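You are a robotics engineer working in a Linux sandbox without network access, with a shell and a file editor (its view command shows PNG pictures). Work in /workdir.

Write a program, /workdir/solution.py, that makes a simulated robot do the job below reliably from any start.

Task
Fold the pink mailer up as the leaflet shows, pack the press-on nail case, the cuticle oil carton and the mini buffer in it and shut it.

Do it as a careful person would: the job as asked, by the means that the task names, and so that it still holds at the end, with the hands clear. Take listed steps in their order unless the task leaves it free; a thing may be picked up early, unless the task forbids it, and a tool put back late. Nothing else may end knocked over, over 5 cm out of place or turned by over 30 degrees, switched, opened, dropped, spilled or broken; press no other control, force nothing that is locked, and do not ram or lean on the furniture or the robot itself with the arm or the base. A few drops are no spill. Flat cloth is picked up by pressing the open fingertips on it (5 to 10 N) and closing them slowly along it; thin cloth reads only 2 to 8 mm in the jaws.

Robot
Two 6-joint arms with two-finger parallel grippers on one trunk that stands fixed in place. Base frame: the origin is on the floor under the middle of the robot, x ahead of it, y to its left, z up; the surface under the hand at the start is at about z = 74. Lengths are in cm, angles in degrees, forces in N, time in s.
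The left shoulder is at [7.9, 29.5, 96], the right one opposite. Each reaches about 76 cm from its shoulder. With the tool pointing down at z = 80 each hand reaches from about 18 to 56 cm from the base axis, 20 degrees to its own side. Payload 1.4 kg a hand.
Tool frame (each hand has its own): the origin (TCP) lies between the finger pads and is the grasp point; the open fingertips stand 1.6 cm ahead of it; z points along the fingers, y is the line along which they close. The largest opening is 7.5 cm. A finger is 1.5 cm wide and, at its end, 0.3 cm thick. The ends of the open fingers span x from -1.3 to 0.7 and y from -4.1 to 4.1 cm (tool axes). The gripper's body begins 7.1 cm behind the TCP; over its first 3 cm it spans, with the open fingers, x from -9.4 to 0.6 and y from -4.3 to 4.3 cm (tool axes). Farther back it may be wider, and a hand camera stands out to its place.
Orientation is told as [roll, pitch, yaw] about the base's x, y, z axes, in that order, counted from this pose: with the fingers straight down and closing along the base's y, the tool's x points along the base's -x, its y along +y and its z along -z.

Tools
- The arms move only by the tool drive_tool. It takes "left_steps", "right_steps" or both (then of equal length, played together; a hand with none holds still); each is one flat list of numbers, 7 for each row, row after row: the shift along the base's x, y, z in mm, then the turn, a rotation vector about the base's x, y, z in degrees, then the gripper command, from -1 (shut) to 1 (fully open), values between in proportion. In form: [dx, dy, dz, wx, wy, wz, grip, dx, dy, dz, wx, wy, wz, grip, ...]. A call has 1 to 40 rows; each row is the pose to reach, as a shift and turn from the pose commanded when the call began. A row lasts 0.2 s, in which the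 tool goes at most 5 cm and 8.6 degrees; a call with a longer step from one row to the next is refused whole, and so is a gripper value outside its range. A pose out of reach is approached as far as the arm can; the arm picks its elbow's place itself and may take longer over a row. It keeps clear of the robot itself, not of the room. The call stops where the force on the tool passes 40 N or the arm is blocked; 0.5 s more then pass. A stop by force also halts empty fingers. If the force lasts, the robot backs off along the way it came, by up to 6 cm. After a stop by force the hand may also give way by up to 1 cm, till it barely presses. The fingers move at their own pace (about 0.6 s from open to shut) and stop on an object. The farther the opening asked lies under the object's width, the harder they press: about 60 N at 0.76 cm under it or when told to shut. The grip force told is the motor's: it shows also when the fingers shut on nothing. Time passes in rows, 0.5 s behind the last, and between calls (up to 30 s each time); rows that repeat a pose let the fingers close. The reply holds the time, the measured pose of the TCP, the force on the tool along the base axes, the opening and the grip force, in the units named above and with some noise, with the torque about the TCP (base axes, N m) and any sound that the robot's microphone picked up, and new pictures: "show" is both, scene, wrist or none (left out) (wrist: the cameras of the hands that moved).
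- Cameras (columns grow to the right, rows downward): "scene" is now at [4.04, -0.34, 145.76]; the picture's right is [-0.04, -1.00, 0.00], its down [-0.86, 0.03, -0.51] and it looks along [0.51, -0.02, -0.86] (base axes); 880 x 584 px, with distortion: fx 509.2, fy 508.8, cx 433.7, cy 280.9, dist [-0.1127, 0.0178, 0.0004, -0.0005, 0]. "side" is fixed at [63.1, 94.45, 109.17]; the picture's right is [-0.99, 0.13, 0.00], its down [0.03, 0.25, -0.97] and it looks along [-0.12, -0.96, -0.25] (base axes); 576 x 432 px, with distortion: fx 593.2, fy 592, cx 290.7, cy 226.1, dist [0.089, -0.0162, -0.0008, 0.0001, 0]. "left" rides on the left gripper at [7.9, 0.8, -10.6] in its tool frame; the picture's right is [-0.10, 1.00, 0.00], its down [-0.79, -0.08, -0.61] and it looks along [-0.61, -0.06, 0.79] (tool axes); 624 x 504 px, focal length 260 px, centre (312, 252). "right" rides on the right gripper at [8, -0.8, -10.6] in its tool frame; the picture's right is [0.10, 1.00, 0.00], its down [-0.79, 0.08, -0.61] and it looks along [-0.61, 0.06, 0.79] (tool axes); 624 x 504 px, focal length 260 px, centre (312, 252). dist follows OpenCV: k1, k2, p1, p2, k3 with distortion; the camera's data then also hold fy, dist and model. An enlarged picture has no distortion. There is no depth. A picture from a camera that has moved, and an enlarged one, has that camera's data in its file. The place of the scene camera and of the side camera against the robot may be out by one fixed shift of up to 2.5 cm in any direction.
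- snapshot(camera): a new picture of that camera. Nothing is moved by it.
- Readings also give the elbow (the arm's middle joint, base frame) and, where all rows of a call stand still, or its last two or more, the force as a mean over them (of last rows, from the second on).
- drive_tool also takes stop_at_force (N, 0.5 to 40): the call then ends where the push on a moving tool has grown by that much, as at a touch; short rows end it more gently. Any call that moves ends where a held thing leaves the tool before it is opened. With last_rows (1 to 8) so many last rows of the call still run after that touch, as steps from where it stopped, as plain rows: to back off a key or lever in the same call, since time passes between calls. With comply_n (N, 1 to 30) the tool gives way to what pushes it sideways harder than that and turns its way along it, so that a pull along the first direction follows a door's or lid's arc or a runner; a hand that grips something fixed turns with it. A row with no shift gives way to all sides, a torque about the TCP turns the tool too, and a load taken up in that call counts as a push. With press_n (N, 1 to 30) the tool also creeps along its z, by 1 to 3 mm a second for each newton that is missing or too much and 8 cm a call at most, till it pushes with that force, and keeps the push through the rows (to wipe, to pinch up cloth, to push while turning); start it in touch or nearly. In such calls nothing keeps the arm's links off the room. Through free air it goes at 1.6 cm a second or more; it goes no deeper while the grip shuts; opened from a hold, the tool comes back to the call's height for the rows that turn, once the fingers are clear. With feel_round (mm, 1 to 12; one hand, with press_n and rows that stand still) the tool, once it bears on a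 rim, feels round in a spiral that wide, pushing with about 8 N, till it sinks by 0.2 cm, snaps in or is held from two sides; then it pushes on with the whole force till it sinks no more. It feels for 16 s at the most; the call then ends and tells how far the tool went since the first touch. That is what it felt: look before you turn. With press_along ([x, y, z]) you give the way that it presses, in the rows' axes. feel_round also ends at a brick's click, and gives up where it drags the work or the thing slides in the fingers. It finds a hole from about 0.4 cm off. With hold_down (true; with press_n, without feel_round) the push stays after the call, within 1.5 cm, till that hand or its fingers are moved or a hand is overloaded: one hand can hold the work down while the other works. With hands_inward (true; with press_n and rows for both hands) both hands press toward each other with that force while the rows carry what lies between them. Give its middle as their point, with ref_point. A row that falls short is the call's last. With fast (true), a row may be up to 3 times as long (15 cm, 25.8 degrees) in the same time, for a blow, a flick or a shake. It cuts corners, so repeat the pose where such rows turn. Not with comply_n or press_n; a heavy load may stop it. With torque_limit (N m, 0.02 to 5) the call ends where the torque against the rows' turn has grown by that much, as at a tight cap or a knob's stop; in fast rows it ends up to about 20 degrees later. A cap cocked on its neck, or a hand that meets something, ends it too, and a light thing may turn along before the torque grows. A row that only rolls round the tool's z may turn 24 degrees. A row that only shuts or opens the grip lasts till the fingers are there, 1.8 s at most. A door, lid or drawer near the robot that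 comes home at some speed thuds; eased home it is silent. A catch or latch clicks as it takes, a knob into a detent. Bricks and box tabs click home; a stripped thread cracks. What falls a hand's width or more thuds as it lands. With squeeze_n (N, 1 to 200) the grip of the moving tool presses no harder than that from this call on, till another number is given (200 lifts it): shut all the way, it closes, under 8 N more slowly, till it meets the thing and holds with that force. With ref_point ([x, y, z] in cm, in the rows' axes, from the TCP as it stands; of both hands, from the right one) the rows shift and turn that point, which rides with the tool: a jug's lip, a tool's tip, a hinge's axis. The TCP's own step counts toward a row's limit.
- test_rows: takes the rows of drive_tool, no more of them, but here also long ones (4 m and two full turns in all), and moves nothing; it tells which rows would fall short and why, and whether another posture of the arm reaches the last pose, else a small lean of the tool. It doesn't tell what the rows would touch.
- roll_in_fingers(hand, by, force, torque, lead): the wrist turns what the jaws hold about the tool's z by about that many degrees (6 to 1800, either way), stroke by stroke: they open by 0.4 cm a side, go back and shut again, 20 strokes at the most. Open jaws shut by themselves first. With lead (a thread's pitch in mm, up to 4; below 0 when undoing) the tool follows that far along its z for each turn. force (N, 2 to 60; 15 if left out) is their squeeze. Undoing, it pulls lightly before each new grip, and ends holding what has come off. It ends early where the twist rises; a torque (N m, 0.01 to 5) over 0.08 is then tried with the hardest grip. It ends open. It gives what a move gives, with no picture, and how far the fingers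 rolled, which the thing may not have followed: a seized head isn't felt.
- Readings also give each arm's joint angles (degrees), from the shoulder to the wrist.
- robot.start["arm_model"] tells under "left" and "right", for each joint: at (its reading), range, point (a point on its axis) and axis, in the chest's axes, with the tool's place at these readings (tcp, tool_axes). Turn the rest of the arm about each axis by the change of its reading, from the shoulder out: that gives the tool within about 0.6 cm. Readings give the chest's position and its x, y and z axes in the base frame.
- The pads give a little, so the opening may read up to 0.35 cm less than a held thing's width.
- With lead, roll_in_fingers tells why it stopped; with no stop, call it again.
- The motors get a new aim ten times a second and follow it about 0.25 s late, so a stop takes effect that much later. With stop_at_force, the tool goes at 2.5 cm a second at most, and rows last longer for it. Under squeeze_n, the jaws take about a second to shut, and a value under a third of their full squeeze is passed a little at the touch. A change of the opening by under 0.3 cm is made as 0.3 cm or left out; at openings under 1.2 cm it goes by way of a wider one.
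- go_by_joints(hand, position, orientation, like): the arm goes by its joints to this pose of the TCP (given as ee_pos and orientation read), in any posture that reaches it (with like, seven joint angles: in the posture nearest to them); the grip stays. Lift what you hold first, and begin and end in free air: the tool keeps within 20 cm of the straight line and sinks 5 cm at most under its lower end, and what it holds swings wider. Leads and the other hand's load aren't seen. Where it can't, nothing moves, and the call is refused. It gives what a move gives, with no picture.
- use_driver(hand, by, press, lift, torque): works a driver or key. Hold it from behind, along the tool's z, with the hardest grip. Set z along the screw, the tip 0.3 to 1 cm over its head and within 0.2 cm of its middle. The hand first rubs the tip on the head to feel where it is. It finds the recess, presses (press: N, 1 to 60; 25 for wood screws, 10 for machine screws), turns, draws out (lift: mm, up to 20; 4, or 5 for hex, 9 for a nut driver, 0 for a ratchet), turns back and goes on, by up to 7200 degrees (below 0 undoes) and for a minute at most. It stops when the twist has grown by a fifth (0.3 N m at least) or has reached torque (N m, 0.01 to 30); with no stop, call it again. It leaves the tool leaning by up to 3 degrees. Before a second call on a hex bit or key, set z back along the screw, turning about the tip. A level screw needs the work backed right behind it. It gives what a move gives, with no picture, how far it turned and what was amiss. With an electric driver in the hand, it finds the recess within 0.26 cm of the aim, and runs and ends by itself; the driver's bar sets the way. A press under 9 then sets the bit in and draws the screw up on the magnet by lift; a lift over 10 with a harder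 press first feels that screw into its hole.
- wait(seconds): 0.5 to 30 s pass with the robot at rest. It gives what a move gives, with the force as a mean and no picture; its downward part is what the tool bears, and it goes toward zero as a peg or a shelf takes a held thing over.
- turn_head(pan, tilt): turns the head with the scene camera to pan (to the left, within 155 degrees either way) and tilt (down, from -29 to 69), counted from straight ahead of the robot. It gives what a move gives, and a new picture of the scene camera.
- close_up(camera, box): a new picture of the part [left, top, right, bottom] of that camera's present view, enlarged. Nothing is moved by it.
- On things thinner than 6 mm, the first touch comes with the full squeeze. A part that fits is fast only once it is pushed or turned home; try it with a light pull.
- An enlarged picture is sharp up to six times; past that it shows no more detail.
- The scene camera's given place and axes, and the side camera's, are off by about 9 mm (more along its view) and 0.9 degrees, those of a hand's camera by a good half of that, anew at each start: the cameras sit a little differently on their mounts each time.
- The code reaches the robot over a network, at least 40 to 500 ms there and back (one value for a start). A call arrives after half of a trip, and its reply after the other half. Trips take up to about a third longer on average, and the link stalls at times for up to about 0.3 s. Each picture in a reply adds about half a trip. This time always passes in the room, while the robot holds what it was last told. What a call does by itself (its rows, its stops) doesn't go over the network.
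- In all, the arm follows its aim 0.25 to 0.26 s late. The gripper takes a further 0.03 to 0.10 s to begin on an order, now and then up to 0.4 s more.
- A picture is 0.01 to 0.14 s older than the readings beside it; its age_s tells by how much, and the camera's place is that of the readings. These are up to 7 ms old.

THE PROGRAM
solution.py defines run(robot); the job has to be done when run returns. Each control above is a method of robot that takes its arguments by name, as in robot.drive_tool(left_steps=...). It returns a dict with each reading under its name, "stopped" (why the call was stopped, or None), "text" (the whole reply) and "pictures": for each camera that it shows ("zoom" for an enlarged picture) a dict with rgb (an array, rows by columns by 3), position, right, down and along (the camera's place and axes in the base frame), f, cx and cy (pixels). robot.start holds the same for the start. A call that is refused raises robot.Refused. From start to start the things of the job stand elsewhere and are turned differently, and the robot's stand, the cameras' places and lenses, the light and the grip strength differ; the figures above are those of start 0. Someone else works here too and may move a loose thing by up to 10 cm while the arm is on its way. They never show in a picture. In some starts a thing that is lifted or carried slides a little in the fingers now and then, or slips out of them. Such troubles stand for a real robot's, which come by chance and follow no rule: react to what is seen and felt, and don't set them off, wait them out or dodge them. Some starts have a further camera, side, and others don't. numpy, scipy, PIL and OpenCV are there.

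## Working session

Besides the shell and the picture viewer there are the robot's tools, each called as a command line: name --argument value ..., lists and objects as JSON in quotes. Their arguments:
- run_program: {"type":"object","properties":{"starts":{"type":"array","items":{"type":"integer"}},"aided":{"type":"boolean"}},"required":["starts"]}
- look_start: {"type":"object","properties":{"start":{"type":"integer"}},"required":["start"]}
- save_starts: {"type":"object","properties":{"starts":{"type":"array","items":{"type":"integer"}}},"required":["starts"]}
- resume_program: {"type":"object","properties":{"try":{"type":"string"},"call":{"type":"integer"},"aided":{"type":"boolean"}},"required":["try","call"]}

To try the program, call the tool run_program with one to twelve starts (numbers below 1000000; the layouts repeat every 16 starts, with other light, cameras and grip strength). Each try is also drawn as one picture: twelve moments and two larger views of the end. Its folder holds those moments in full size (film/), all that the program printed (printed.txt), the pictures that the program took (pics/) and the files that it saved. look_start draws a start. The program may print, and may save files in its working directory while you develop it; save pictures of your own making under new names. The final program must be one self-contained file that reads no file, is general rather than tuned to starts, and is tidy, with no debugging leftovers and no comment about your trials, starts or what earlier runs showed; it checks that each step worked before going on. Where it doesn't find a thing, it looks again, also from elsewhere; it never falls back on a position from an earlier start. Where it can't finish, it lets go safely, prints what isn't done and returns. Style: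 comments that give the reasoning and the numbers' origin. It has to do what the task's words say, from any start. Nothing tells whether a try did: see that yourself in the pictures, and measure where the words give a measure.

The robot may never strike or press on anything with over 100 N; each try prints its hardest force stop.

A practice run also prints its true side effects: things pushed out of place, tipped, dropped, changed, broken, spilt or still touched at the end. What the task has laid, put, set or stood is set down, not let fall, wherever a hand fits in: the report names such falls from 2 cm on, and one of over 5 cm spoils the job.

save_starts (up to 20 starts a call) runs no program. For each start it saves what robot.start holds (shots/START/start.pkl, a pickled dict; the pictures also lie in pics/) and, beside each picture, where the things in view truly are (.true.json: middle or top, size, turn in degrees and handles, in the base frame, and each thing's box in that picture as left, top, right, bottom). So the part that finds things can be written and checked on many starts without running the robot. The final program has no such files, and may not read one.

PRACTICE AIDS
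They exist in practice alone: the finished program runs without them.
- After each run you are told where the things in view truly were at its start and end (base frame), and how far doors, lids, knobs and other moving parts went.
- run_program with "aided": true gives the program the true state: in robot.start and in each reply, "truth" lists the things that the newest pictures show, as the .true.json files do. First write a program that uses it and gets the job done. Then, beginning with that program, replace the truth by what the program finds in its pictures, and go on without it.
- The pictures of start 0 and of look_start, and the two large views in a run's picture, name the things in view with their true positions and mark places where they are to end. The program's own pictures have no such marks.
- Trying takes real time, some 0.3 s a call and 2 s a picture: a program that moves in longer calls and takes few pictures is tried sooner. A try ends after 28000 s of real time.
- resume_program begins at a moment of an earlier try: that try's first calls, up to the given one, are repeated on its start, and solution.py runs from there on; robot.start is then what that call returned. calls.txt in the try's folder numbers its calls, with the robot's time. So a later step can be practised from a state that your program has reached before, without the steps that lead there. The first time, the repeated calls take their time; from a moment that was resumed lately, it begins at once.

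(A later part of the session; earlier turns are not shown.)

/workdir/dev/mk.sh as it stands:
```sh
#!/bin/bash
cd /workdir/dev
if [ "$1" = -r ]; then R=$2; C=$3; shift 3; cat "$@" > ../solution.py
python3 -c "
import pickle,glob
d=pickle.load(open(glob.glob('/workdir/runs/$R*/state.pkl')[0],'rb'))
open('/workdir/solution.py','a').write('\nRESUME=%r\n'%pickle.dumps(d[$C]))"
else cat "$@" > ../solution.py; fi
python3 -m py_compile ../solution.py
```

```bash
cd /workdir/src; sed -n '376,520p' h_ways.py; sed -n '240,275p;315,335p' i_bench.py
```

```text
HANDLES = {'wingR': [(10.6, 18.5)], 'wingL': [(-10.6, 18.5)], 'front': [(u, -8.6) for u in (-6.5, -4, 4, 6.5)]}
ON_LID = {side: press_on(list(product(s * vec(-5, -1, 3), (10, 15, 19)))) for side, s in SIGN.items()}
BY_BACK = press_on(list(product((0, 2, 4, 6), (-2,))))
BY_FRONT, AFTER_ROCKING = (press_on(list(product((-4, 0, 4), (-0.5,))), after=way) for way in (None, rock_back()))
# The farther aside the base is held, the more a push on the front wall turns it.
ON_BASE = press_on(list(product((-5, -2, 0, 2, 5), (2.5,))), cost=(0.7, 0.2, 0, 0.2, 0.7))
RIGHTING = press_on(list(product((-4, 0, 4), (0, 1.5))), 7)
AT_SIDE = take_wall('outerL', [(-12.6, v) for v in (-2, 0, 2)])
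AT_FRONT = take_wall('front', HANDLES['front'])
ON_BOX = [AT_FRONT] + [press_top(side, 9.4, 13, -4.3, (0, -20, 20, -31, 31, -42, 42)) for side in SIGN]
AT_EAR = take_ear('R')
Z_FOLDS = [z_fold(140, wing, lid) for wing in (94, 80) for lid in (24, 38)]
EASE_WING = {name: [carry(name, PANELS[name][2], SLANTS, HANDLES[name], [], -8)] for name in ('wingR', 'wingL')}
# A crease has some play. The lid is left at the front end of its play, so that it does not give way when the flap is laid over.
BEND_TUCK = [carry('tuck', (0, 1), SLANTS, [(u, 25.6) for u in (-4, 0, 4)], [{'lid': -92, 'tuck': 154}, {'lid': -25, 'tuck': 82}], askew)
             for askew in (25, -20)]


# ---------------------------------------------------------------- where to work

def apart(pose, other):
    """How far poses (x, y, yaw) are from each other; 4 degrees count as a centimetre."""
    off = vec(pose) - other
    return np.hypot(norm(off[..., :2]), wrap(off[..., 2]) / 4)


def handles(mailer):
    """The panels by which the mailer can be slid and turned."""
    return ['front'] if mailer.angle['front'] > 55 else [name for name in ('wingR', 'wingL') if mailer.angle[name] > 55]


class Slides:
    """The poses within the hands' reach to which the mailer can be slid without touching anything, and the ways there."""

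    GRID = np.stack(np.meshgrid(np.arange(22, 56, 1.5), np.arange(-33, 13, 1.5), np.arange(-200, -44, 5), indexing='ij'), -1)
    POSES, NODES = GRID.reshape(-1, 3), np.arange(GRID.size // 3).reshape(GRID.shape[:3])

    def __init__(self, space, mailer):
        self.mailer, self.first = mailer, self.node(mailer.pose)
        self.room = self.clearances(space).ravel()
        a = self.NODES[1:-1, 1:-1, 1:-1].ravel()
        a, b = np.repeat(a, 27), (a[:, None] + self.NODES[:3, :3, :3].ravel() - self.NODES[1, 1, 1]).ravel()
        free = np.minimum(self.room[a], self.room[b]) > min(0.3, self.room[self.first] - 0.1)
        a, b = a[free], b[free]
        cost = apart(self.POSES[a], self.POSES[b]) * (1 + 2 * (worry(self.room[a]) + worry(self.room[b])) ** 2)
        self.before = csgraph.dijkstra(csr_matrix((cost, (a, b)), (len(self.room),) * 2), False, self.first, True)[1]

    def clearances(self, space):
        """Flat card passes under the robot's chest, and raised card over the tray. The base may jut over the table's edge."""
        table, X = space.table, self.mailer.local(self.mailer.rims())
        ground, things = table.map.points(), [thing for thing in space.things.values() if self.mailer.gap('base', thing.centre) > 1]
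        maps = np.stack([np.min([table.free, box_gap(ground, *TRUNK)] + [thing.gap(ground) for thing in things], 0),
                         np.minimum(table.free, ground[..., 0] - CHEST[1][0]), table.inside + 4.5])
        kinds = [X[X[:, 2] < 4], X[X[:, 2] > 3], self.mailer.local(self.mailer.outline('base'))]
        places = np.pad(self.GRID[:, :, :1, :2], ((0, 0), (0, 0), (0, 0), (0, 1)))
        return np.stack([np.min([table.map.read(image, places + points @ rot(UP, yaw).T).min(-1) for image, points in zip(maps, kinds) if len(points)], 0)
                         for yaw in self.GRID[0, 0, :, 2]], -1)

    def node(self, pose):
        return np.argmin(apart(pose, self.POSES))

    def state(self, pose):
        return self.mailer.moved(pose, pose[2])

    def stands(self, home):
        nodes = self.NODES[::2, ::2, ::2].ravel()
        poses = self.POSES[nodes[(self.before[nodes] >= 0) & (self.room[nodes] > 1)]]
        return map(self.state, poses[np.argsort(apart(home, poses))[:90]])

    def path(self, goal):
        nodes = [np.argmin(apart(goal.pose, self.POSES) + 99 * (self.before < 0))]
        while self.before[nodes[0]] >= 0:
            nodes.insert(0, self.before[nodes[0]])
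        poses = self.POSES[nodes]
        poses[1:-1] = (poses[:-2] + 2 * poses[1:-1] + poses[2:]) / 4
        return [self.mailer, *map(self.state, poses[:0:-2][::-1])]

    def room_if_slipping(self, pose):
        """Under fingers that press near its middle, the blank may fall 60 % short of its turn."""
        state, short = self.state(pose), 0.6 * wrap(self.mailer.yaw - pose[2])
        centre = state.at(0, 9, 0) - rot(UP, short) @ (9 * state.v)
        return min(self.room[self.node(pose)], self.room[self.node(vec(*centre[:2], pose[2] + short))])

    def looped(self, path):
        """Pressed card turns with the fingers only while it slides, by 2 degrees to the centimetre. Loops make up the distance."""
        poses = np.unwrap([state.pose for state in path], axis=0, period=360)
        loops = round((abs(poses[-1, 2] - poses[0, 2]) / 2 - norm(poses[-1, :2] - poses[0, :2])) / (2 * np.pi * LOOP) + 0.4)
        if loops < 1:
            return path
        k = np.linspace(0, 1, 10 * loops + 1)
        line = np.transpose([np.interp(k, np.linspace(0, 1, len(path)), column) for column in poses.T])
        ways = [line + LOOP * (arm_plane(phase + 360 * loops * k)[0] - arm_plane(phase + 0 * k)[0]) for phase in range(0, 360, 45)]
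        return [*map(self.state, min(ways, key=lambda way: sum(worry(self.room_if_slipping(pose)) for pose in way)))]


def best_stand(space, mailer, home, works, inertia=0.5):
    """A score and a pose near home with room for all works, or else for the first ones.

    A work is the angles that it starts from, its ways and its holds.
    """
    def score(state, bonus, floor):
        bonus, room = bonus - 0.035 * apart(home, state.pose) - sum(max(0, 1 - apart(pose, state.pose) / 4) for pose in space.cramped), enough
        for k, (angles, ways, holds) in enumerate(hardest_first):
            if room + bonus > floor:
                plan = choose(space, state.but(**angles), ways, holds)
                room = min(room, plan.room if plan else -2)
                if room + bonus <= floor:
                    hardest_first.insert(0, hardest_first.pop(k))
        return room + bonus - 5 * (room < 0.2)
    hardest_first, enough = list(works), 1.3
    best = score(mailer, inertia, -np.inf), mailer
    for state in Slides(space, mailer).stands(home) if best[0] < enough else ():
        best = max(best, (score(state, 0, best[0]), state), key=lambda pair: pair[0])
    return best if best[0] > -2 or len(works) == 1 else best_stand(space, mailer, home, works[:(len(works) + 1) // 2], inertia)


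def plan_slide(space, mailer, goal):
    """The grip that slides the mailer to a goal, or as far toward it as one grip reaches. A handle is better than friction."""
    slides, spots = Slides(space, mailer), list(product((-5, 0, 5), (-3, 3, 9)[:2 + (mailer.angle['back'] < 7)]))
    path, (force, jaws) = slides.path(goal), (19, WIDE) if abs(wrap(goal.yaw - mailer.yaw)) > 5 else (12, 0)
    for by_handle, share in product((True, False), (1, 0.75, 0.5, 0.3)):
        part = path[:1 + int(np.ceil(share * (len(path) - 1)))]
        ways = ([take_wall(name, HANDLES[name], part) for name in handles(mailer)] if by_handle
                else [press_on(spots, force, slides.looped(part) if share > 0.3 else part, jaws=jaws)])
        plan = (by_handle or share == 0.3 or slides.room_if_slipping(part[-1].pose) > 0) and choose(space, mailer, ways, [])
        if plan and plan.room > 0.4:
            return plan
    raise Failed('no hand can slide the mailer to where there is room')


            raise Failed('the jaws did not get over the card')
        return list(plan.way.steps(self.mailer, Q.T @ R, ((p + TIP * R[:, 2] - t) @ Q)[:2]))[2:]

    def hold(self, plan, look=True):
        self.approach(plan)
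        if not plan.way.pinched:
            if look:
                self.look(plan.hand)
            steps = plan.steps(self.mailer)
            self.touch_down(plan.hand, *steps[1:3])
            self.rig.move(plan.hand, steps[3:], stride=1.5)
        else:
            self.look(plan.hand, **{plan.way.pinched: 4})
            steps = self.grip(plan, plan.way.pinched)
            self.rig.move(plan.hand, steps[1:], stride=1.0)
        self.held, self.mailer = plan, steps[-1].mailer

    def lean_back(self, angle):
        """The hand that holds a back ear turns the back wall to an angle."""
        hand, by = self.hands[self.held.hand], angle - self.mailer.angle['back']
        (p, R), Q, pivot = hand.aim, rot(self.mailer.u, by), self.mailer.crease('back')[0]
        self.rig.go(hand.name, pivot + Q @ (p - pivot), Q @ R, push=hand.push, stride=1)
        self.mailer = self.mailer.but(back=angle)

    def let_go(self):
        if self.held:
            if self.held.way is AT_EAR and not self.mailer.stands('L'):
                self.lean_back(64)  # where it would spring to
            name, pinched, self.held = self.held.hand, self.held.way.pinched, None
            p, R = self.hands[name].pose
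            if pinched:
                self.rig.move(name, [Step(p, R), Step(jaws=3)], rest=3)
                self.rig.go(name, p - 6 * R[:, 2])
            else:
                self.rig.move(name, [Step(p + 0.5 * UP, R), Step(p + 4 * UP)])

    def stand(self, home, works, inertia=0.5):
        """Slide the mailer to a place near home where the hands have room for these works, unless it is at one."""
        for inertia in (inertia, 1.2):
            goal = best_stand(self.space, self.mailer, home, works, inertia)[1]
            if goal is self.mailer:
                return
            self.slide_to(goal)
```

```bash
cd /workdir/src && wc -l *.py && cat mk.sh && cat c_rig.py
```

```text
   110 a_geo.py
   121 b_arm.py
   206 c_rig.py
   144 d_model.py
    52 dry.py
    19 e1.py
   242 e_see.py
    27 ev.py
   158 f_find.py
    17 fmap.py
   204 g_plan.py
    30 gd.py
   506 h_ways.py
   323 i_bench.py
   294 j_fold.py
   218 k_pack.py
   228 l_job.py
    63 lib.py
     4 sub.py
     6 sv.py
    10 t.py
    17 t2.py
    13 t3.py
    11 t4.py
     8 t5.py
    11 trm.py
    11 x1.py
    13 x2.py
     7 x3.py
   145 z_debug.py
  3218 total
#!/bin/bash
# mk.sh            final program;   mk.sh [-r RUN CALL] -d 'python settings' [extra files]   debug build
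cd /workdir/src
R=; if [ "$1" = -r ]; then R=$2; C=$3; shift 3; fi
cat [a-p]_*.py > ../solution.py
if [ "$1" = -d ]; then cat z_debug.py >> ../solution.py; echo "$2" >> ../solution.py; shift 2; [ -n "$1" ] && cat "$@" >> ../solution.py; fi
[ -n "$R" ] && python3 -c "
import pickle,glob
d=pickle.load(open(glob.glob('/workdir/runs/$R/state.pkl')[0],'rb'))
open('/workdir/solution.py','a').write('\nRESUME=%r\n'%d[$C])"
python3 -m py_compile ../solution.py
# ---------------------------------------------------------------- moving

# Friction stops each joint this far short of its aim (read off aim and arrival in free moves, less a sixth).
SLACK = vec(0.28, 1.15, 0.85, 1.1, 1.0, 0.9)
# How far the joints' readings (degrees) and the head's camera (cm) are usually off, and the noise of a pose that a hand's camera gives.
USUAL_ERROR, SIGHTING_NOISE = vec(0.5, 0.6, 0.5, 2.7, 1.3, 2.5, 1.2, 1.2, 0.8), vec(0.3, 0.3, 0.3, 0.8, 0.8, 0.8)
HARDEST = 24  # N; with the friction in the readings this stays under the robot's stop at 40
# A pose to reach (None keeps the last), the force of the fingertips there, and the mailer as it then is.
Step = namedtuple('Step', 'p R jaws push mailer', defaults=(None, None, None, ZERO, None))
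# A pose as it is commanded, the hand's state with it, and the number of the step that it leads to.
Row = namedtuple('Row', 'p R jaws state step')


def in_small_steps(steps):
    """The same path with a step about every millimetre."""
    path = [steps[0]]
    for a, b in zip(steps, steps[1:]):
        turn, n = rotvec(b.R @ a.R.T), int(10 * norm(b.p - a.p)) + 1
        path += [Step(a.p + k * (b.p - a.p), spin(k * turn) @ a.R, a.jaws + k * (b.jaws - a.jaws), a.push + k * (b.push - a.push),
                      a.mailer.toward(b.mailer.angle, k)) for k in np.arange(1, n + 1) / n]
    return path


class Hand:
    """What is known of one hand. Poses are true ones: readings put right by the joints' bias and by what its camera last saw."""

    def __init__(self, name, reading):
        self.name = name
        self.bias, self.shift, self.turn = np.zeros(6), np.zeros(3), np.eye(3)
        self.mounts, self.fixes, self.causes = [], np.zeros((0, 6)), np.zeros((0, 9))
        self.read(reading)
        self.jaws = self.opening
        self.resume()

    def read(self, reading):
        turned = Rotation.from_euler('xyz', reading[self.name + '_orientation'], degrees=True).as_matrix()
        self.raw = vec(reading[self.name + '_ee_pos']), turned @ np.diag([-1.0, 1.0, -1.0])
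        self.readings = ik(self.name, *self.raw)[0]
        self.opening = reading[self.name + '_opening']
        self.force = vec(reading[self.name + '_ft_force'])

    def resume(self):
        """After a stop the robot's aim is where the hand is."""
        self.joints, self.heading, self.push = self.readings, np.zeros(6), ZERO

    def check_aim(self):
        """Rows count from the last command, so an error in what that was would last. In free air it shows, beyond 4 mm of friction."""
        self.joints = self.readings + (self.joints - self.readings) * 0.4 / max(norm(self.pose[0] - self.aim[0]), 0.4)

    def pose_at(self, joints):
        p, R = fk(self.name, joints + self.bias)
        return p + self.shift, self.turn @ R

    @property
    def pose(self):
        return self.pose_at(self.readings)

    @property
    def aim(self):
        return self.pose_at(self.joints)

    @property
    def state(self):
        return self.joints, self.heading, self.push

    def errors(self):
        """The joints' bias and the head's offset that best explain all that the camera has shown so far."""
        A, y = self.causes, (self.fixes / SIGHTING_NOISE).ravel()
        return np.split(np.linalg.solve(A.T @ A + np.diag(USUAL_ERROR ** -2), A.T @ y), [6])

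    def put_right(self, shift, turn):
        p, R = self.pose[0] + shift, turn @ self.pose[1]
        self.fixes = np.vstack([self.fixes, np.r_[p - self.raw[0], rotvec(R @ self.raw[1].T)]])
        self.causes = np.vstack([self.causes, np.c_[slopes(self.name, self.readings), np.eye(6, 3)] / SIGHTING_NOISE[:, None]])
        self.bias = self.errors()[0]
        expected, Q = fk(self.name, self.readings + self.bias)
        self.shift, self.turn = p - expected, R @ Q.T

    def forget_posture(self):
        """What the bias does not explain holds only near the posture in which it was seen."""
        self.shift, self.turn = self.errors()[1], np.eye(3)

    def command(self, p, R, push):
        q = ik(self.name, p - self.shift, self.turn.T @ R)[0] - self.bias
        self.heading = np.clip(self.heading + (q - self.joints) / 0.15, -1, 1)
        self.joints, self.push = q, push
        return self.commanded()

    def commanded(self):
        """Each joint is led by its slack and by what it yields to the push, so that the hand keeps its pose."""
        q = self.joints + SLACK * self.heading + give(self.name, self.joints, self.push)
        # Where a wrist joint would pass its limit, the whole hand is shifted instead.
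        (p, R), (_, Q) = fk(self.name, q), fk(self.name, np.r_[q[:3], np.clip(q[3:], RANGES[3:, 0] + 2, RANGES[3:, 1] - 2)])
        return p + TIP * (R - Q)[:, 2], Q


class Rig:
    """The robot's calls, and the newest readings."""

    def __init__(self, robot):
        self.robot = robot
        self.hands = {name: Hand(name, robot.start) for name in HANDS}
        self.clicks = 0

    def call(self, name, **args):
        try:
            reply = getattr(self.robot, name)(**args)
        except self.robot.Refused as refusal:
            for hand in self.hands.values():
                hand.resume()
            raise Failed(f'the robot refused a call: {refusal}') from refusal
        for hand in self.hands.values():
            if hand.name + '_ee_pos' in reply:
                hand.read(reply)
        self.clicks += sum(line.count('click') for line in reply['text'].splitlines() if 'heard' in line)
        return reply

    def picture(self, camera):
        return self.call('snapshot', camera=camera)['pictures'][camera]

    def rows(self, hand, steps, stride):
        """Rows through steps, by stride cm a row at most; 3.5 N of push count as a centimetre."""
        rows = [Row(*hand.commanded(), hand.jaws, hand.state, 0)]
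        for number, step in enumerate(steps):
            (p, R), push = hand.aim, hand.push
            shift, turn = (ZERO if step.p is None else step.p - p), (ZERO if step.R is None else rotvec(step.R @ R.T))
            hand.jaws = hand.jaws if step.jaws is None else step.jaws
            n = int(max(norm(shift + (step.push - push) / 3.5) / stride, norm(turn) / 7) - 1e-3) + 1
            for k in np.arange(1, n + 1) / n:
                (a, Ra), (b, Rb) = rows[-1][:2], hand.command(p + shift * k, spin(turn * k) @ R, push + (step.push - push) * k)
                w = rotvec(Rb @ Ra.T)
                parts = int(max(norm(b - a) / 4.9, norm(w) / 8.5)) + 1
                rows += [Row(a + (b - a) * j, spin(w * j) @ Ra, hand.jaws, hand.state, number) for j in np.arange(1, parts + 1) / parts]
        return rows

    def move(self, name, steps, stride=2.5, rest=0, **options):
        hand = self.hands[name]
        rows = self.rows(hand, steps, stride)
        rows += rows[-1:] * rest
        for first in range(0, len(rows) - 1, 40):
            reply = self.drive(name, rows[first:first + 41], **options)
            short = re.search(r'out of reach.*?\(row (\d+): (.*?);', reply['text'])
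            if reply['stopped']:
                hand.resume()
                # Card that open jaws lean on counts as held, and the robot stops when it gives way. That is no harm.
                left = re.search(r'row (\d+).*held thing left', reply['stopped'])
                if left and hand.jaws > 0:
                    return self.move(name, steps[rows[first + int(left[1])].step:], stride, rest, **options)
                raise Failed(f"the {name} hand stopped: {reply['stopped']}")
            if short:
                p, R, _, (hand.joints, hand.heading, hand.push), _ = rows[first + int(short[1]) - 1]
                if 'meet' in short[2]:
                    # Right at the robot's guard the next move might be refused too.
                    away = vec(2, 0, 0) if 'body' in short[2] else vec(0, -2 * MIRROR[name], 0)
                    self.drive(name, [(p, R), (p + away, R, hand.jaws)])
                    hand.joints = hand.joints + ik(name, p + away, R)[0] - ik(name, p, R)[0]
                raise OutOfReach(f'the {name} hand fell short: {short[2]}')

    def drive(self, name, rows, **options):
        """One call, from the pose in the first row through the poses and openings in the others."""
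        p0, R0 = rows[0][:2]
        numbers = [float(v) for p, R, jaws, *_ in rows[1:] for v in (*(10 * (p - p0)), *rotvec(R @ R0.T), np.clip(2 * jaws / WIDE - 1, -1, 1))]
        return self.call('drive_tool', **{name + '_steps': numbers}, **options)

    def go(self, name, p=None, R=None, jaws=None, push=ZERO, **options):
        self.move(name, [Step(p, R, jaws, push)], **options)

    def follow(self, name, steps, pace=1.3, most=4.5, finger=ZERO):
        """Work along a path against a load that is only roughly known. Gives the mailer as far as it was bent.

        The aim gains a pace with each call, but in the direction that the path has where the lagging hand truly is.
        If only one finger works, its side is given, so that the jaws may open or close on the way.
        """
        hand, path = self.hands[name], in_small_steps(steps)
        P = vec([step.p + fingertip(step.R, step.jaws, finger) for step in path])
        along = np.r_[0, np.cumsum(norm(np.diff(P, axis=0)))]
        tangents, i, lag, force, aside = unit(np.gradient(P, axis=0)), 0, 0.0, 0.0, np.zeros(3)
        while along[-1] - along[i] > 0.25 and lag < most and norm(hand.push) < HARDEST - 2 and norm(hand.force) < 29:
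            k = min(np.searchsorted(along, along[i] + pace), len(P) - 1)
            soft, ahead = compliance(name, ik(name, path[k].p, path[k].R)[0]), tangents[k]
            # The arm is far stiffer in some directions, so the push that would undo a lag is kept within 30 degrees of the path.
            way = np.linalg.solve(soft, ahead)
            way = ahead + at_most(way / (way @ ahead) - ahead, 0.58)
            push = at_most(path[k].push + force * way + at_most(np.linalg.solve(soft, aside), 8), HARDEST)
            try:
                self.move(name, [path[k]._replace(push=push)], stride=0.7)
            except OutOfReach:
                lag = most
            tip = hand.pose[0] + fingertip(hand.pose[1], hand.opening, finger)
            i += np.argmin(norm(P[i:k + 25] - tip))
            behind = max(along[k] - along[i], 0.3) if k == len(P) - 1 else along[k] - along[i]
            lag, force, aside = lag + behind, force + behind / (ahead @ soft @ way), aside + 0.6 * (P[i] - tip)
            aside = at_most(aside - tangents[i] * (aside @ tangents[i]), 2.5)
        return path[i].mailer

    def settle(self, name, step, within=0.2, tries=2):
        """Add what the hand still lacks of a pose to its aim. More than friction explains is a touch, and is left."""
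        hand = self.hands[name]
        for _ in range(tries):
            p, R = hand.pose
            error = rotvec(step.R @ R.T)
            if norm(step.p - p) > 1.3 or (norm(step.p - p) < within and norm(error) < 2.5):
                break
            self.go(name, hand.aim[0] + 0.9 * (step.p - p), spin(0.7 * error) @ hand.aim[1], push=hand.push)
```

```bash
cd /workdir/src && cat k_pack.py
```

```text
# ---------------------------------------------------------------- packing

# Place and turn in the mailer, or their mirror image. They leave room for the fingers, the tuck flap and the wings.
PLACES = {CASE: (-2.6, 1.8, 0), CARTON: (-2.0, -2.9, 0), BUFFER: (5.8, 0.8, 90)}
SOFT_GRIP = 6  # N; the carton is light card
CARD_COLOUR = vec(0.3, -0.11)  # the mailer's inside, counted from the colour that the table would have in its pink light
SNUG = 1.0  # just over the floor the carton is moved up to the case, for the tuck flap comes down 1.1 cm inside the front wall


class Packer(Folder):
    """Moving the goods from the tray into the mailer."""

    def __init__(self, robot):
        super().__init__(robot)
        self.packed = {}

    def find_goods(self):
        """Survey the table, and find each of the goods that are still to be packed closely."""
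        self.survey()
        view, tray = self.head_view(gaze=self.gaze), self.space.things[TRAY]
        self.space.things = {TRAY: tray}
        for name in GOODS:
            with suppress(Failed):
                if name not in self.packed:
                    thing, view = self.search(Thing(name, tray.centre + TRAY_FLOOR * UP, 0), view if self.gaze == GAZES[0] else None)
                    around = thing.centre + 10 * vec(list(product((-1, 1), (-1, 1), (0,))))
                    self.space.things[name] = find(self.head_view(around), self.wood, thing, 2)[0]

    def uncover_tray(self):
        """Slide the mailer to where its lid hides less of the tray, and look again."""
        places = [self.mailer, *Slides(self.space, self.mailer).stands(FOR_PACKING)]
        goal = min(places, key=lambda state: self.hidden(state) + apart(state.pose, self.mailer.pose) / 150)
        if goal is not self.mailer:
            self.slide_to(goal)
            self.find_goods()

    def spot(self, name, view, thing, radius, turn=12):
        """A thing where a hand's view shows it, or None. Glare may leave little of the carton, which will do if that is in its place."""
        seen, score = find(view, self.wood_for(name), thing, radius, turn)
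        least = 0.06 if thing.name == CARTON else 0.25
        return seen if score > least + 0.1 * norm(seen.centre - thing.centre) / radius else None

    def look_at(self, name, thing, radius):
        """Put a hand's pose right by where its camera shows a thing."""
        hand, view = self.hands[name], self.hand_view(name)
        seen = self.spot(name, view, thing, radius)
        if seen:
            turn = rot(UP, np.clip(thing.yaw - seen.yaw, -8, 8))
            hand.shift, hand.turn = hand.shift + thing.centre - view.pivot - turn @ (seen.centre - view.pivot), turn @ hand.turn
        return bool(seen)

    def in_hand(self, name, thing, p, R):
        """Where a held thing would be if the hand were back at a pose. So a grip off its middle shows, and so does a slide."""
        hand, view = self.hands[name], self.hand_view(name)
        view.turn, view.shift = R @ hand.pose[1].T, p - hand.pose[0]
        if np.abs(hand.opening - thing.size[1:]).min() > 0.7:
            raise Failed(f'the {thing.name} has left the jaws')
        return self.spot(name, view, thing, 2.5, 1) or thing

    def look_in(self, name):
        """Find one of the goods in the mailer, whose walls may hide it from the head. It is packed if the lid's flaps pass it."""
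        view = self.look(self.prepare([look_in()], []).hand)
        card = view.keep_to(vec([self.mailer.at(u, v, 6.3) for u, v in product((-9, 9), (-5.7, 5.7))]))
        by_head = self.space.things.pop(name, None)
        by_hand, score = find(view, card - CARD_COLOUR, Thing(name, self.mailer.at(0, 0, CARD), 0), 9, 90)
        thing = by_hand if score > 0.3 else by_head
        if not thing:
            raise Failed(f'the {name} is not to be seen')
        u, v, _ = self.mailer.local(thing.corners()).T
        if self.mailer.gap('base', thing.centre) < 0.5 and ((np.abs(u).max() < 8.6 and v.min() > -4.2) or not self.can_pick(thing)):
            self.packed[name] = self.mailer.local(thing.centre)
        return thing

    def drag_tray(self, goal, turn=0):
        """Fingertips pull the tray by its floor. Shut, they keep its turn by pulling from ahead of its middle; open, they can turn it."""
        tray = self.space.things[TRAY]
        spots, heading = vec(list(product((-5, -2.5, 0, 2.5, 5), np.arange(-8, 8.1, 4 / 3)))), (unit(goal - tray.centre) @ tray.R)[:2]
        askew = np.abs(spots @ (-heading[1], heading[0])) - 0.3 * spots @ heading

        def path(turn):
            return [tray.moved(tray.centre + k * (goal - tray.centre), tray.yaw + k * turn) for k in np.linspace(0, 1, 5)]
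        best, ample = np.argsort(askew)[:22], np.clip(1.5 * turn, -75, 75)  # the tray follows only part of the hand's turn
        plan = self.prepare([press_on(spots[best], 10, path(0), tray, cost=askew[best] / 6 + 0.4 + abs(turn) / 20),
                             press_on(list(product((-2.5, 0, 2.5), (-4.5, -3, 0, 3, 4.5))), 10, path(ample), tray, WIDE)], [])
        if not self.look_at(plan.hand, tray, 3):
            raise Failed('the tray is not where it was')
        steps = plan.steps(self.mailer)
        self.touch_down(plan.hand, *steps[1:3])
        self.rig.move(plan.hand, steps[3:], stride=1.2)
        self.held = plan
        self.find_goods()

    def can_pick(self, thing):
        plan = choose(self.space, self.mailer, [pick_and_put(thing)], [])
        return plan and plan.room > 0.8

    def fetch_tray(self, name, radius):
        """Draw the tray no farther than brings one of the goods within a radius of a shoulder."""
        things, table = self.space.things, self.space.table
        tray, thing = things[TRAY], things[name]

        def cost(shift):
            X = np.concatenate([tray.underside() + k * shift for k in (0.5, 1)])
            room = min(table.map.read(table.free, X).min(), table.map.read(table.inside, X).min() + 1,
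                       *[self.mailer.gap(panel, X + UP).min() - 5 for panel in PANELS])
            reach = min(norm((thing.centre + shift - foot)[:2]) for foot in FOOT.values())
            return norm(shift) + 4 * max(reach - radius, 0) + 20 * max(1 - room, 0)
        shift = min(vec(list(product(range(-30, 11, 2), range(-20, 21, 2), (0,)))), key=cost)
        if norm(shift) < 2 or tray.gap(thing.centre) > 0:
            raise Failed(f'no hand gets at the {name}')
        self.drag_tray(tray.centre + shift)

    def tray_error(self):
        """The tray's place at the beginning, and the turn that would set it as it was then."""
        return self.tray_home.centre, self.tray_home.yaw - self.space.things[TRAY].yaw

    def tray_is_home(self):
        return not self.tray_home or (norm(self.tray_home.centre - self.space.things[TRAY].centre) < 2.7 and abs(self.tray_error()[1]) < 24)

    def goals_for(self, name):
        u, v, yaw = PLACES[name]
        sides = [np.sign(self.packed[CASE][0] * PLACES[CASE][0])] if CASE in self.packed else (1, -1)
        return [(side * u, v, yaw + half) for side in sides for half in (0, 180)]

    def lower(self, name, step, offsets, push):
        """Come down to a pose by way of offsets from it. Friction sends the hand sideways as it sets off, so it is put right at each."""
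        hand = self.hands[name]
        self.rig.move(name, [Step(step.p + offsets[0], step.R)], stride=0.8)
        for offset in offsets[1:]:
            lack = np.clip(step.p + offset - hand.pose[0], (-1.4, -1.4, -4), 1.4)
            self.rig.go(name, hand.aim[0] + lack, push=-push * UP * (offset is offsets[-1]), stride=0.4)

    def hover(self, name, height):
        """Friction holds a hand back from so small a move, so what it still lacks of the height is added to its aim."""
        hand = self.hands[name]
        lack = height - hand.aim[0][2]
        for _ in range(4):
            self.rig.go(name, hand.aim[0] + lack * UP)
            lack = np.clip(height - hand.pose[0][2], -0.6, 0.6)
            if -0.3 < lack < 0.2:
                break

    def pick(self, plan, thing):
        """Gives the pose in which the jaws closed."""
        rig, hand, steps = self.rig, self.hands[plan.hand], plan.steps(self.mailer)
        seen = self.look_at(hand.name, thing, 3)
        rig.move(hand.name, steps[1:2], stride=1.5)
        if not self.look_at(hand.name, thing, 2 if seen else 3):
            raise Failed(f'the {thing.name} is not where it was')
        self.lower(hand.name, steps[2], [2.3 * UP, 1.8 * UP, ZERO], 3)
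        if self.feel(hand.name, thing.centre[2], 1.0) < -1.3:
            raise Failed(f'a finger came down on the {thing.name}')
        # Jaws that stay wider than the thing hold the tray's rim too. Then they take it again, above the rim.
        for rise in (0.1, 0.7, 0.95):
            self.hover(hand.name, steps[3].p[2] + rise)
            rig.go(hand.name, jaws=0, squeeze_n=SOFT_GRIP, rest=4)
            if hand.opening < thing.size[1] + 0.2:
                break
            rig.go(hand.name, jaws=hand.opening + 1, rest=2)
        if np.abs(hand.opening - thing.size[1:]).min() > 0.7:
            raise Failed(f'the jaws missed the {thing.name}')
        p, R = hand.pose
        self.space.things.pop(thing.name, None)
        self.space.loads[hand.name] = (thing.underside() - p) @ R
        rig.go(hand.name, p + 2.8 * UP, stride=0.8)
        return p, R

    def put(self, plan, thing, p, R):
        hand, steps = self.hands[plan.hand], plan.steps(self.mailer)
        # It stays low until it is beside the mailer, so that it would not fall far.
        beside = self.mailer.at(19 * np.sign(self.mailer.local(p)[0]), -1, steps[5].p[2] - TABLE)
        if self.space.room(hand.name, beside[None], steps[4].R[None], hand.opening, self.mailer)[0] > 1 and norm(p - self.mailer.centre) > 22:
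            self.travel(hand.name, beside, steps[4].R)
        self.travel(hand.name, steps[4].p, steps[4].R)
        self.look(hand.name)
        off = (self.in_hand(hand.name, thing, p, R).centre - p) @ R - (thing.centre - steps[3].p) @ steps[3].R
        step = Step(steps[6].p - steps[6].R @ (off * (1, 0, 1)), steps[6].R)
        self.rig.go(hand.name, step.p + 7.2 * UP, step.R)
        self.set_down(hand.name, step, SNUG * self.mailer.v * (thing.name == CARTON))

    def set_down(self, name, step, aside=ZERO):
        """Lower what a hand holds until it bears on what is under it, and only then let go."""
        rig, hand = self.rig, self.hands[name]
        self.lower(name, step, [3.2 * UP, 2.2 * UP] + [0.8 * UP, 0.7 * UP + aside] * bool(aside.any()) + [aside], 2.5)
        if hand.pose[0][2] > step.p[2] + 2.3:
            raise Failed('what the hand holds has caught on something')
        rig.go(name, jaws=hand.opening + 1.0, push=-1.5 * UP, rest=2)
        self.space.loads = {}
        rig.go(name, hand.aim[0] + 8 * UP, stride=1)

    def pack(self, name):
        self.find_goods()
        if name not in self.space.things:
            self.uncover_tray()
        thing = self.space.things.get(name)
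        if not thing or self.mailer.gap('base', thing.centre) < 0.5:
            thing = self.look_in(name)
        if name in self.packed:
            return
        way = pick_and_put(thing, self.goals_for(name))
        if self.mailer.gap('base', thing.centre) > 0.5:
            if not self.can_pick(thing):
                return self.fetch_tray(name, 49)
            if best_stand(self.space, self.mailer, FOR_PACKING, [({}, [way], [])])[0] < -2:
                return self.fetch_tray(name, 44)
            self.stand(FOR_PACKING, [({}, [way], [])])
        plan = self.prepare([way], [])
        p, R = self.pick(plan, thing)
        try:
            self.put(plan, thing, p, R)
        except Failed:
            if self.space.loads and self.hands[plan.hand].opening > 1:
                self.travel(plan.hand, p + 3.2 * UP, R)
                self.set_down(plan.hand, Step(p, R))
            raise
        self.look_in(name)
```

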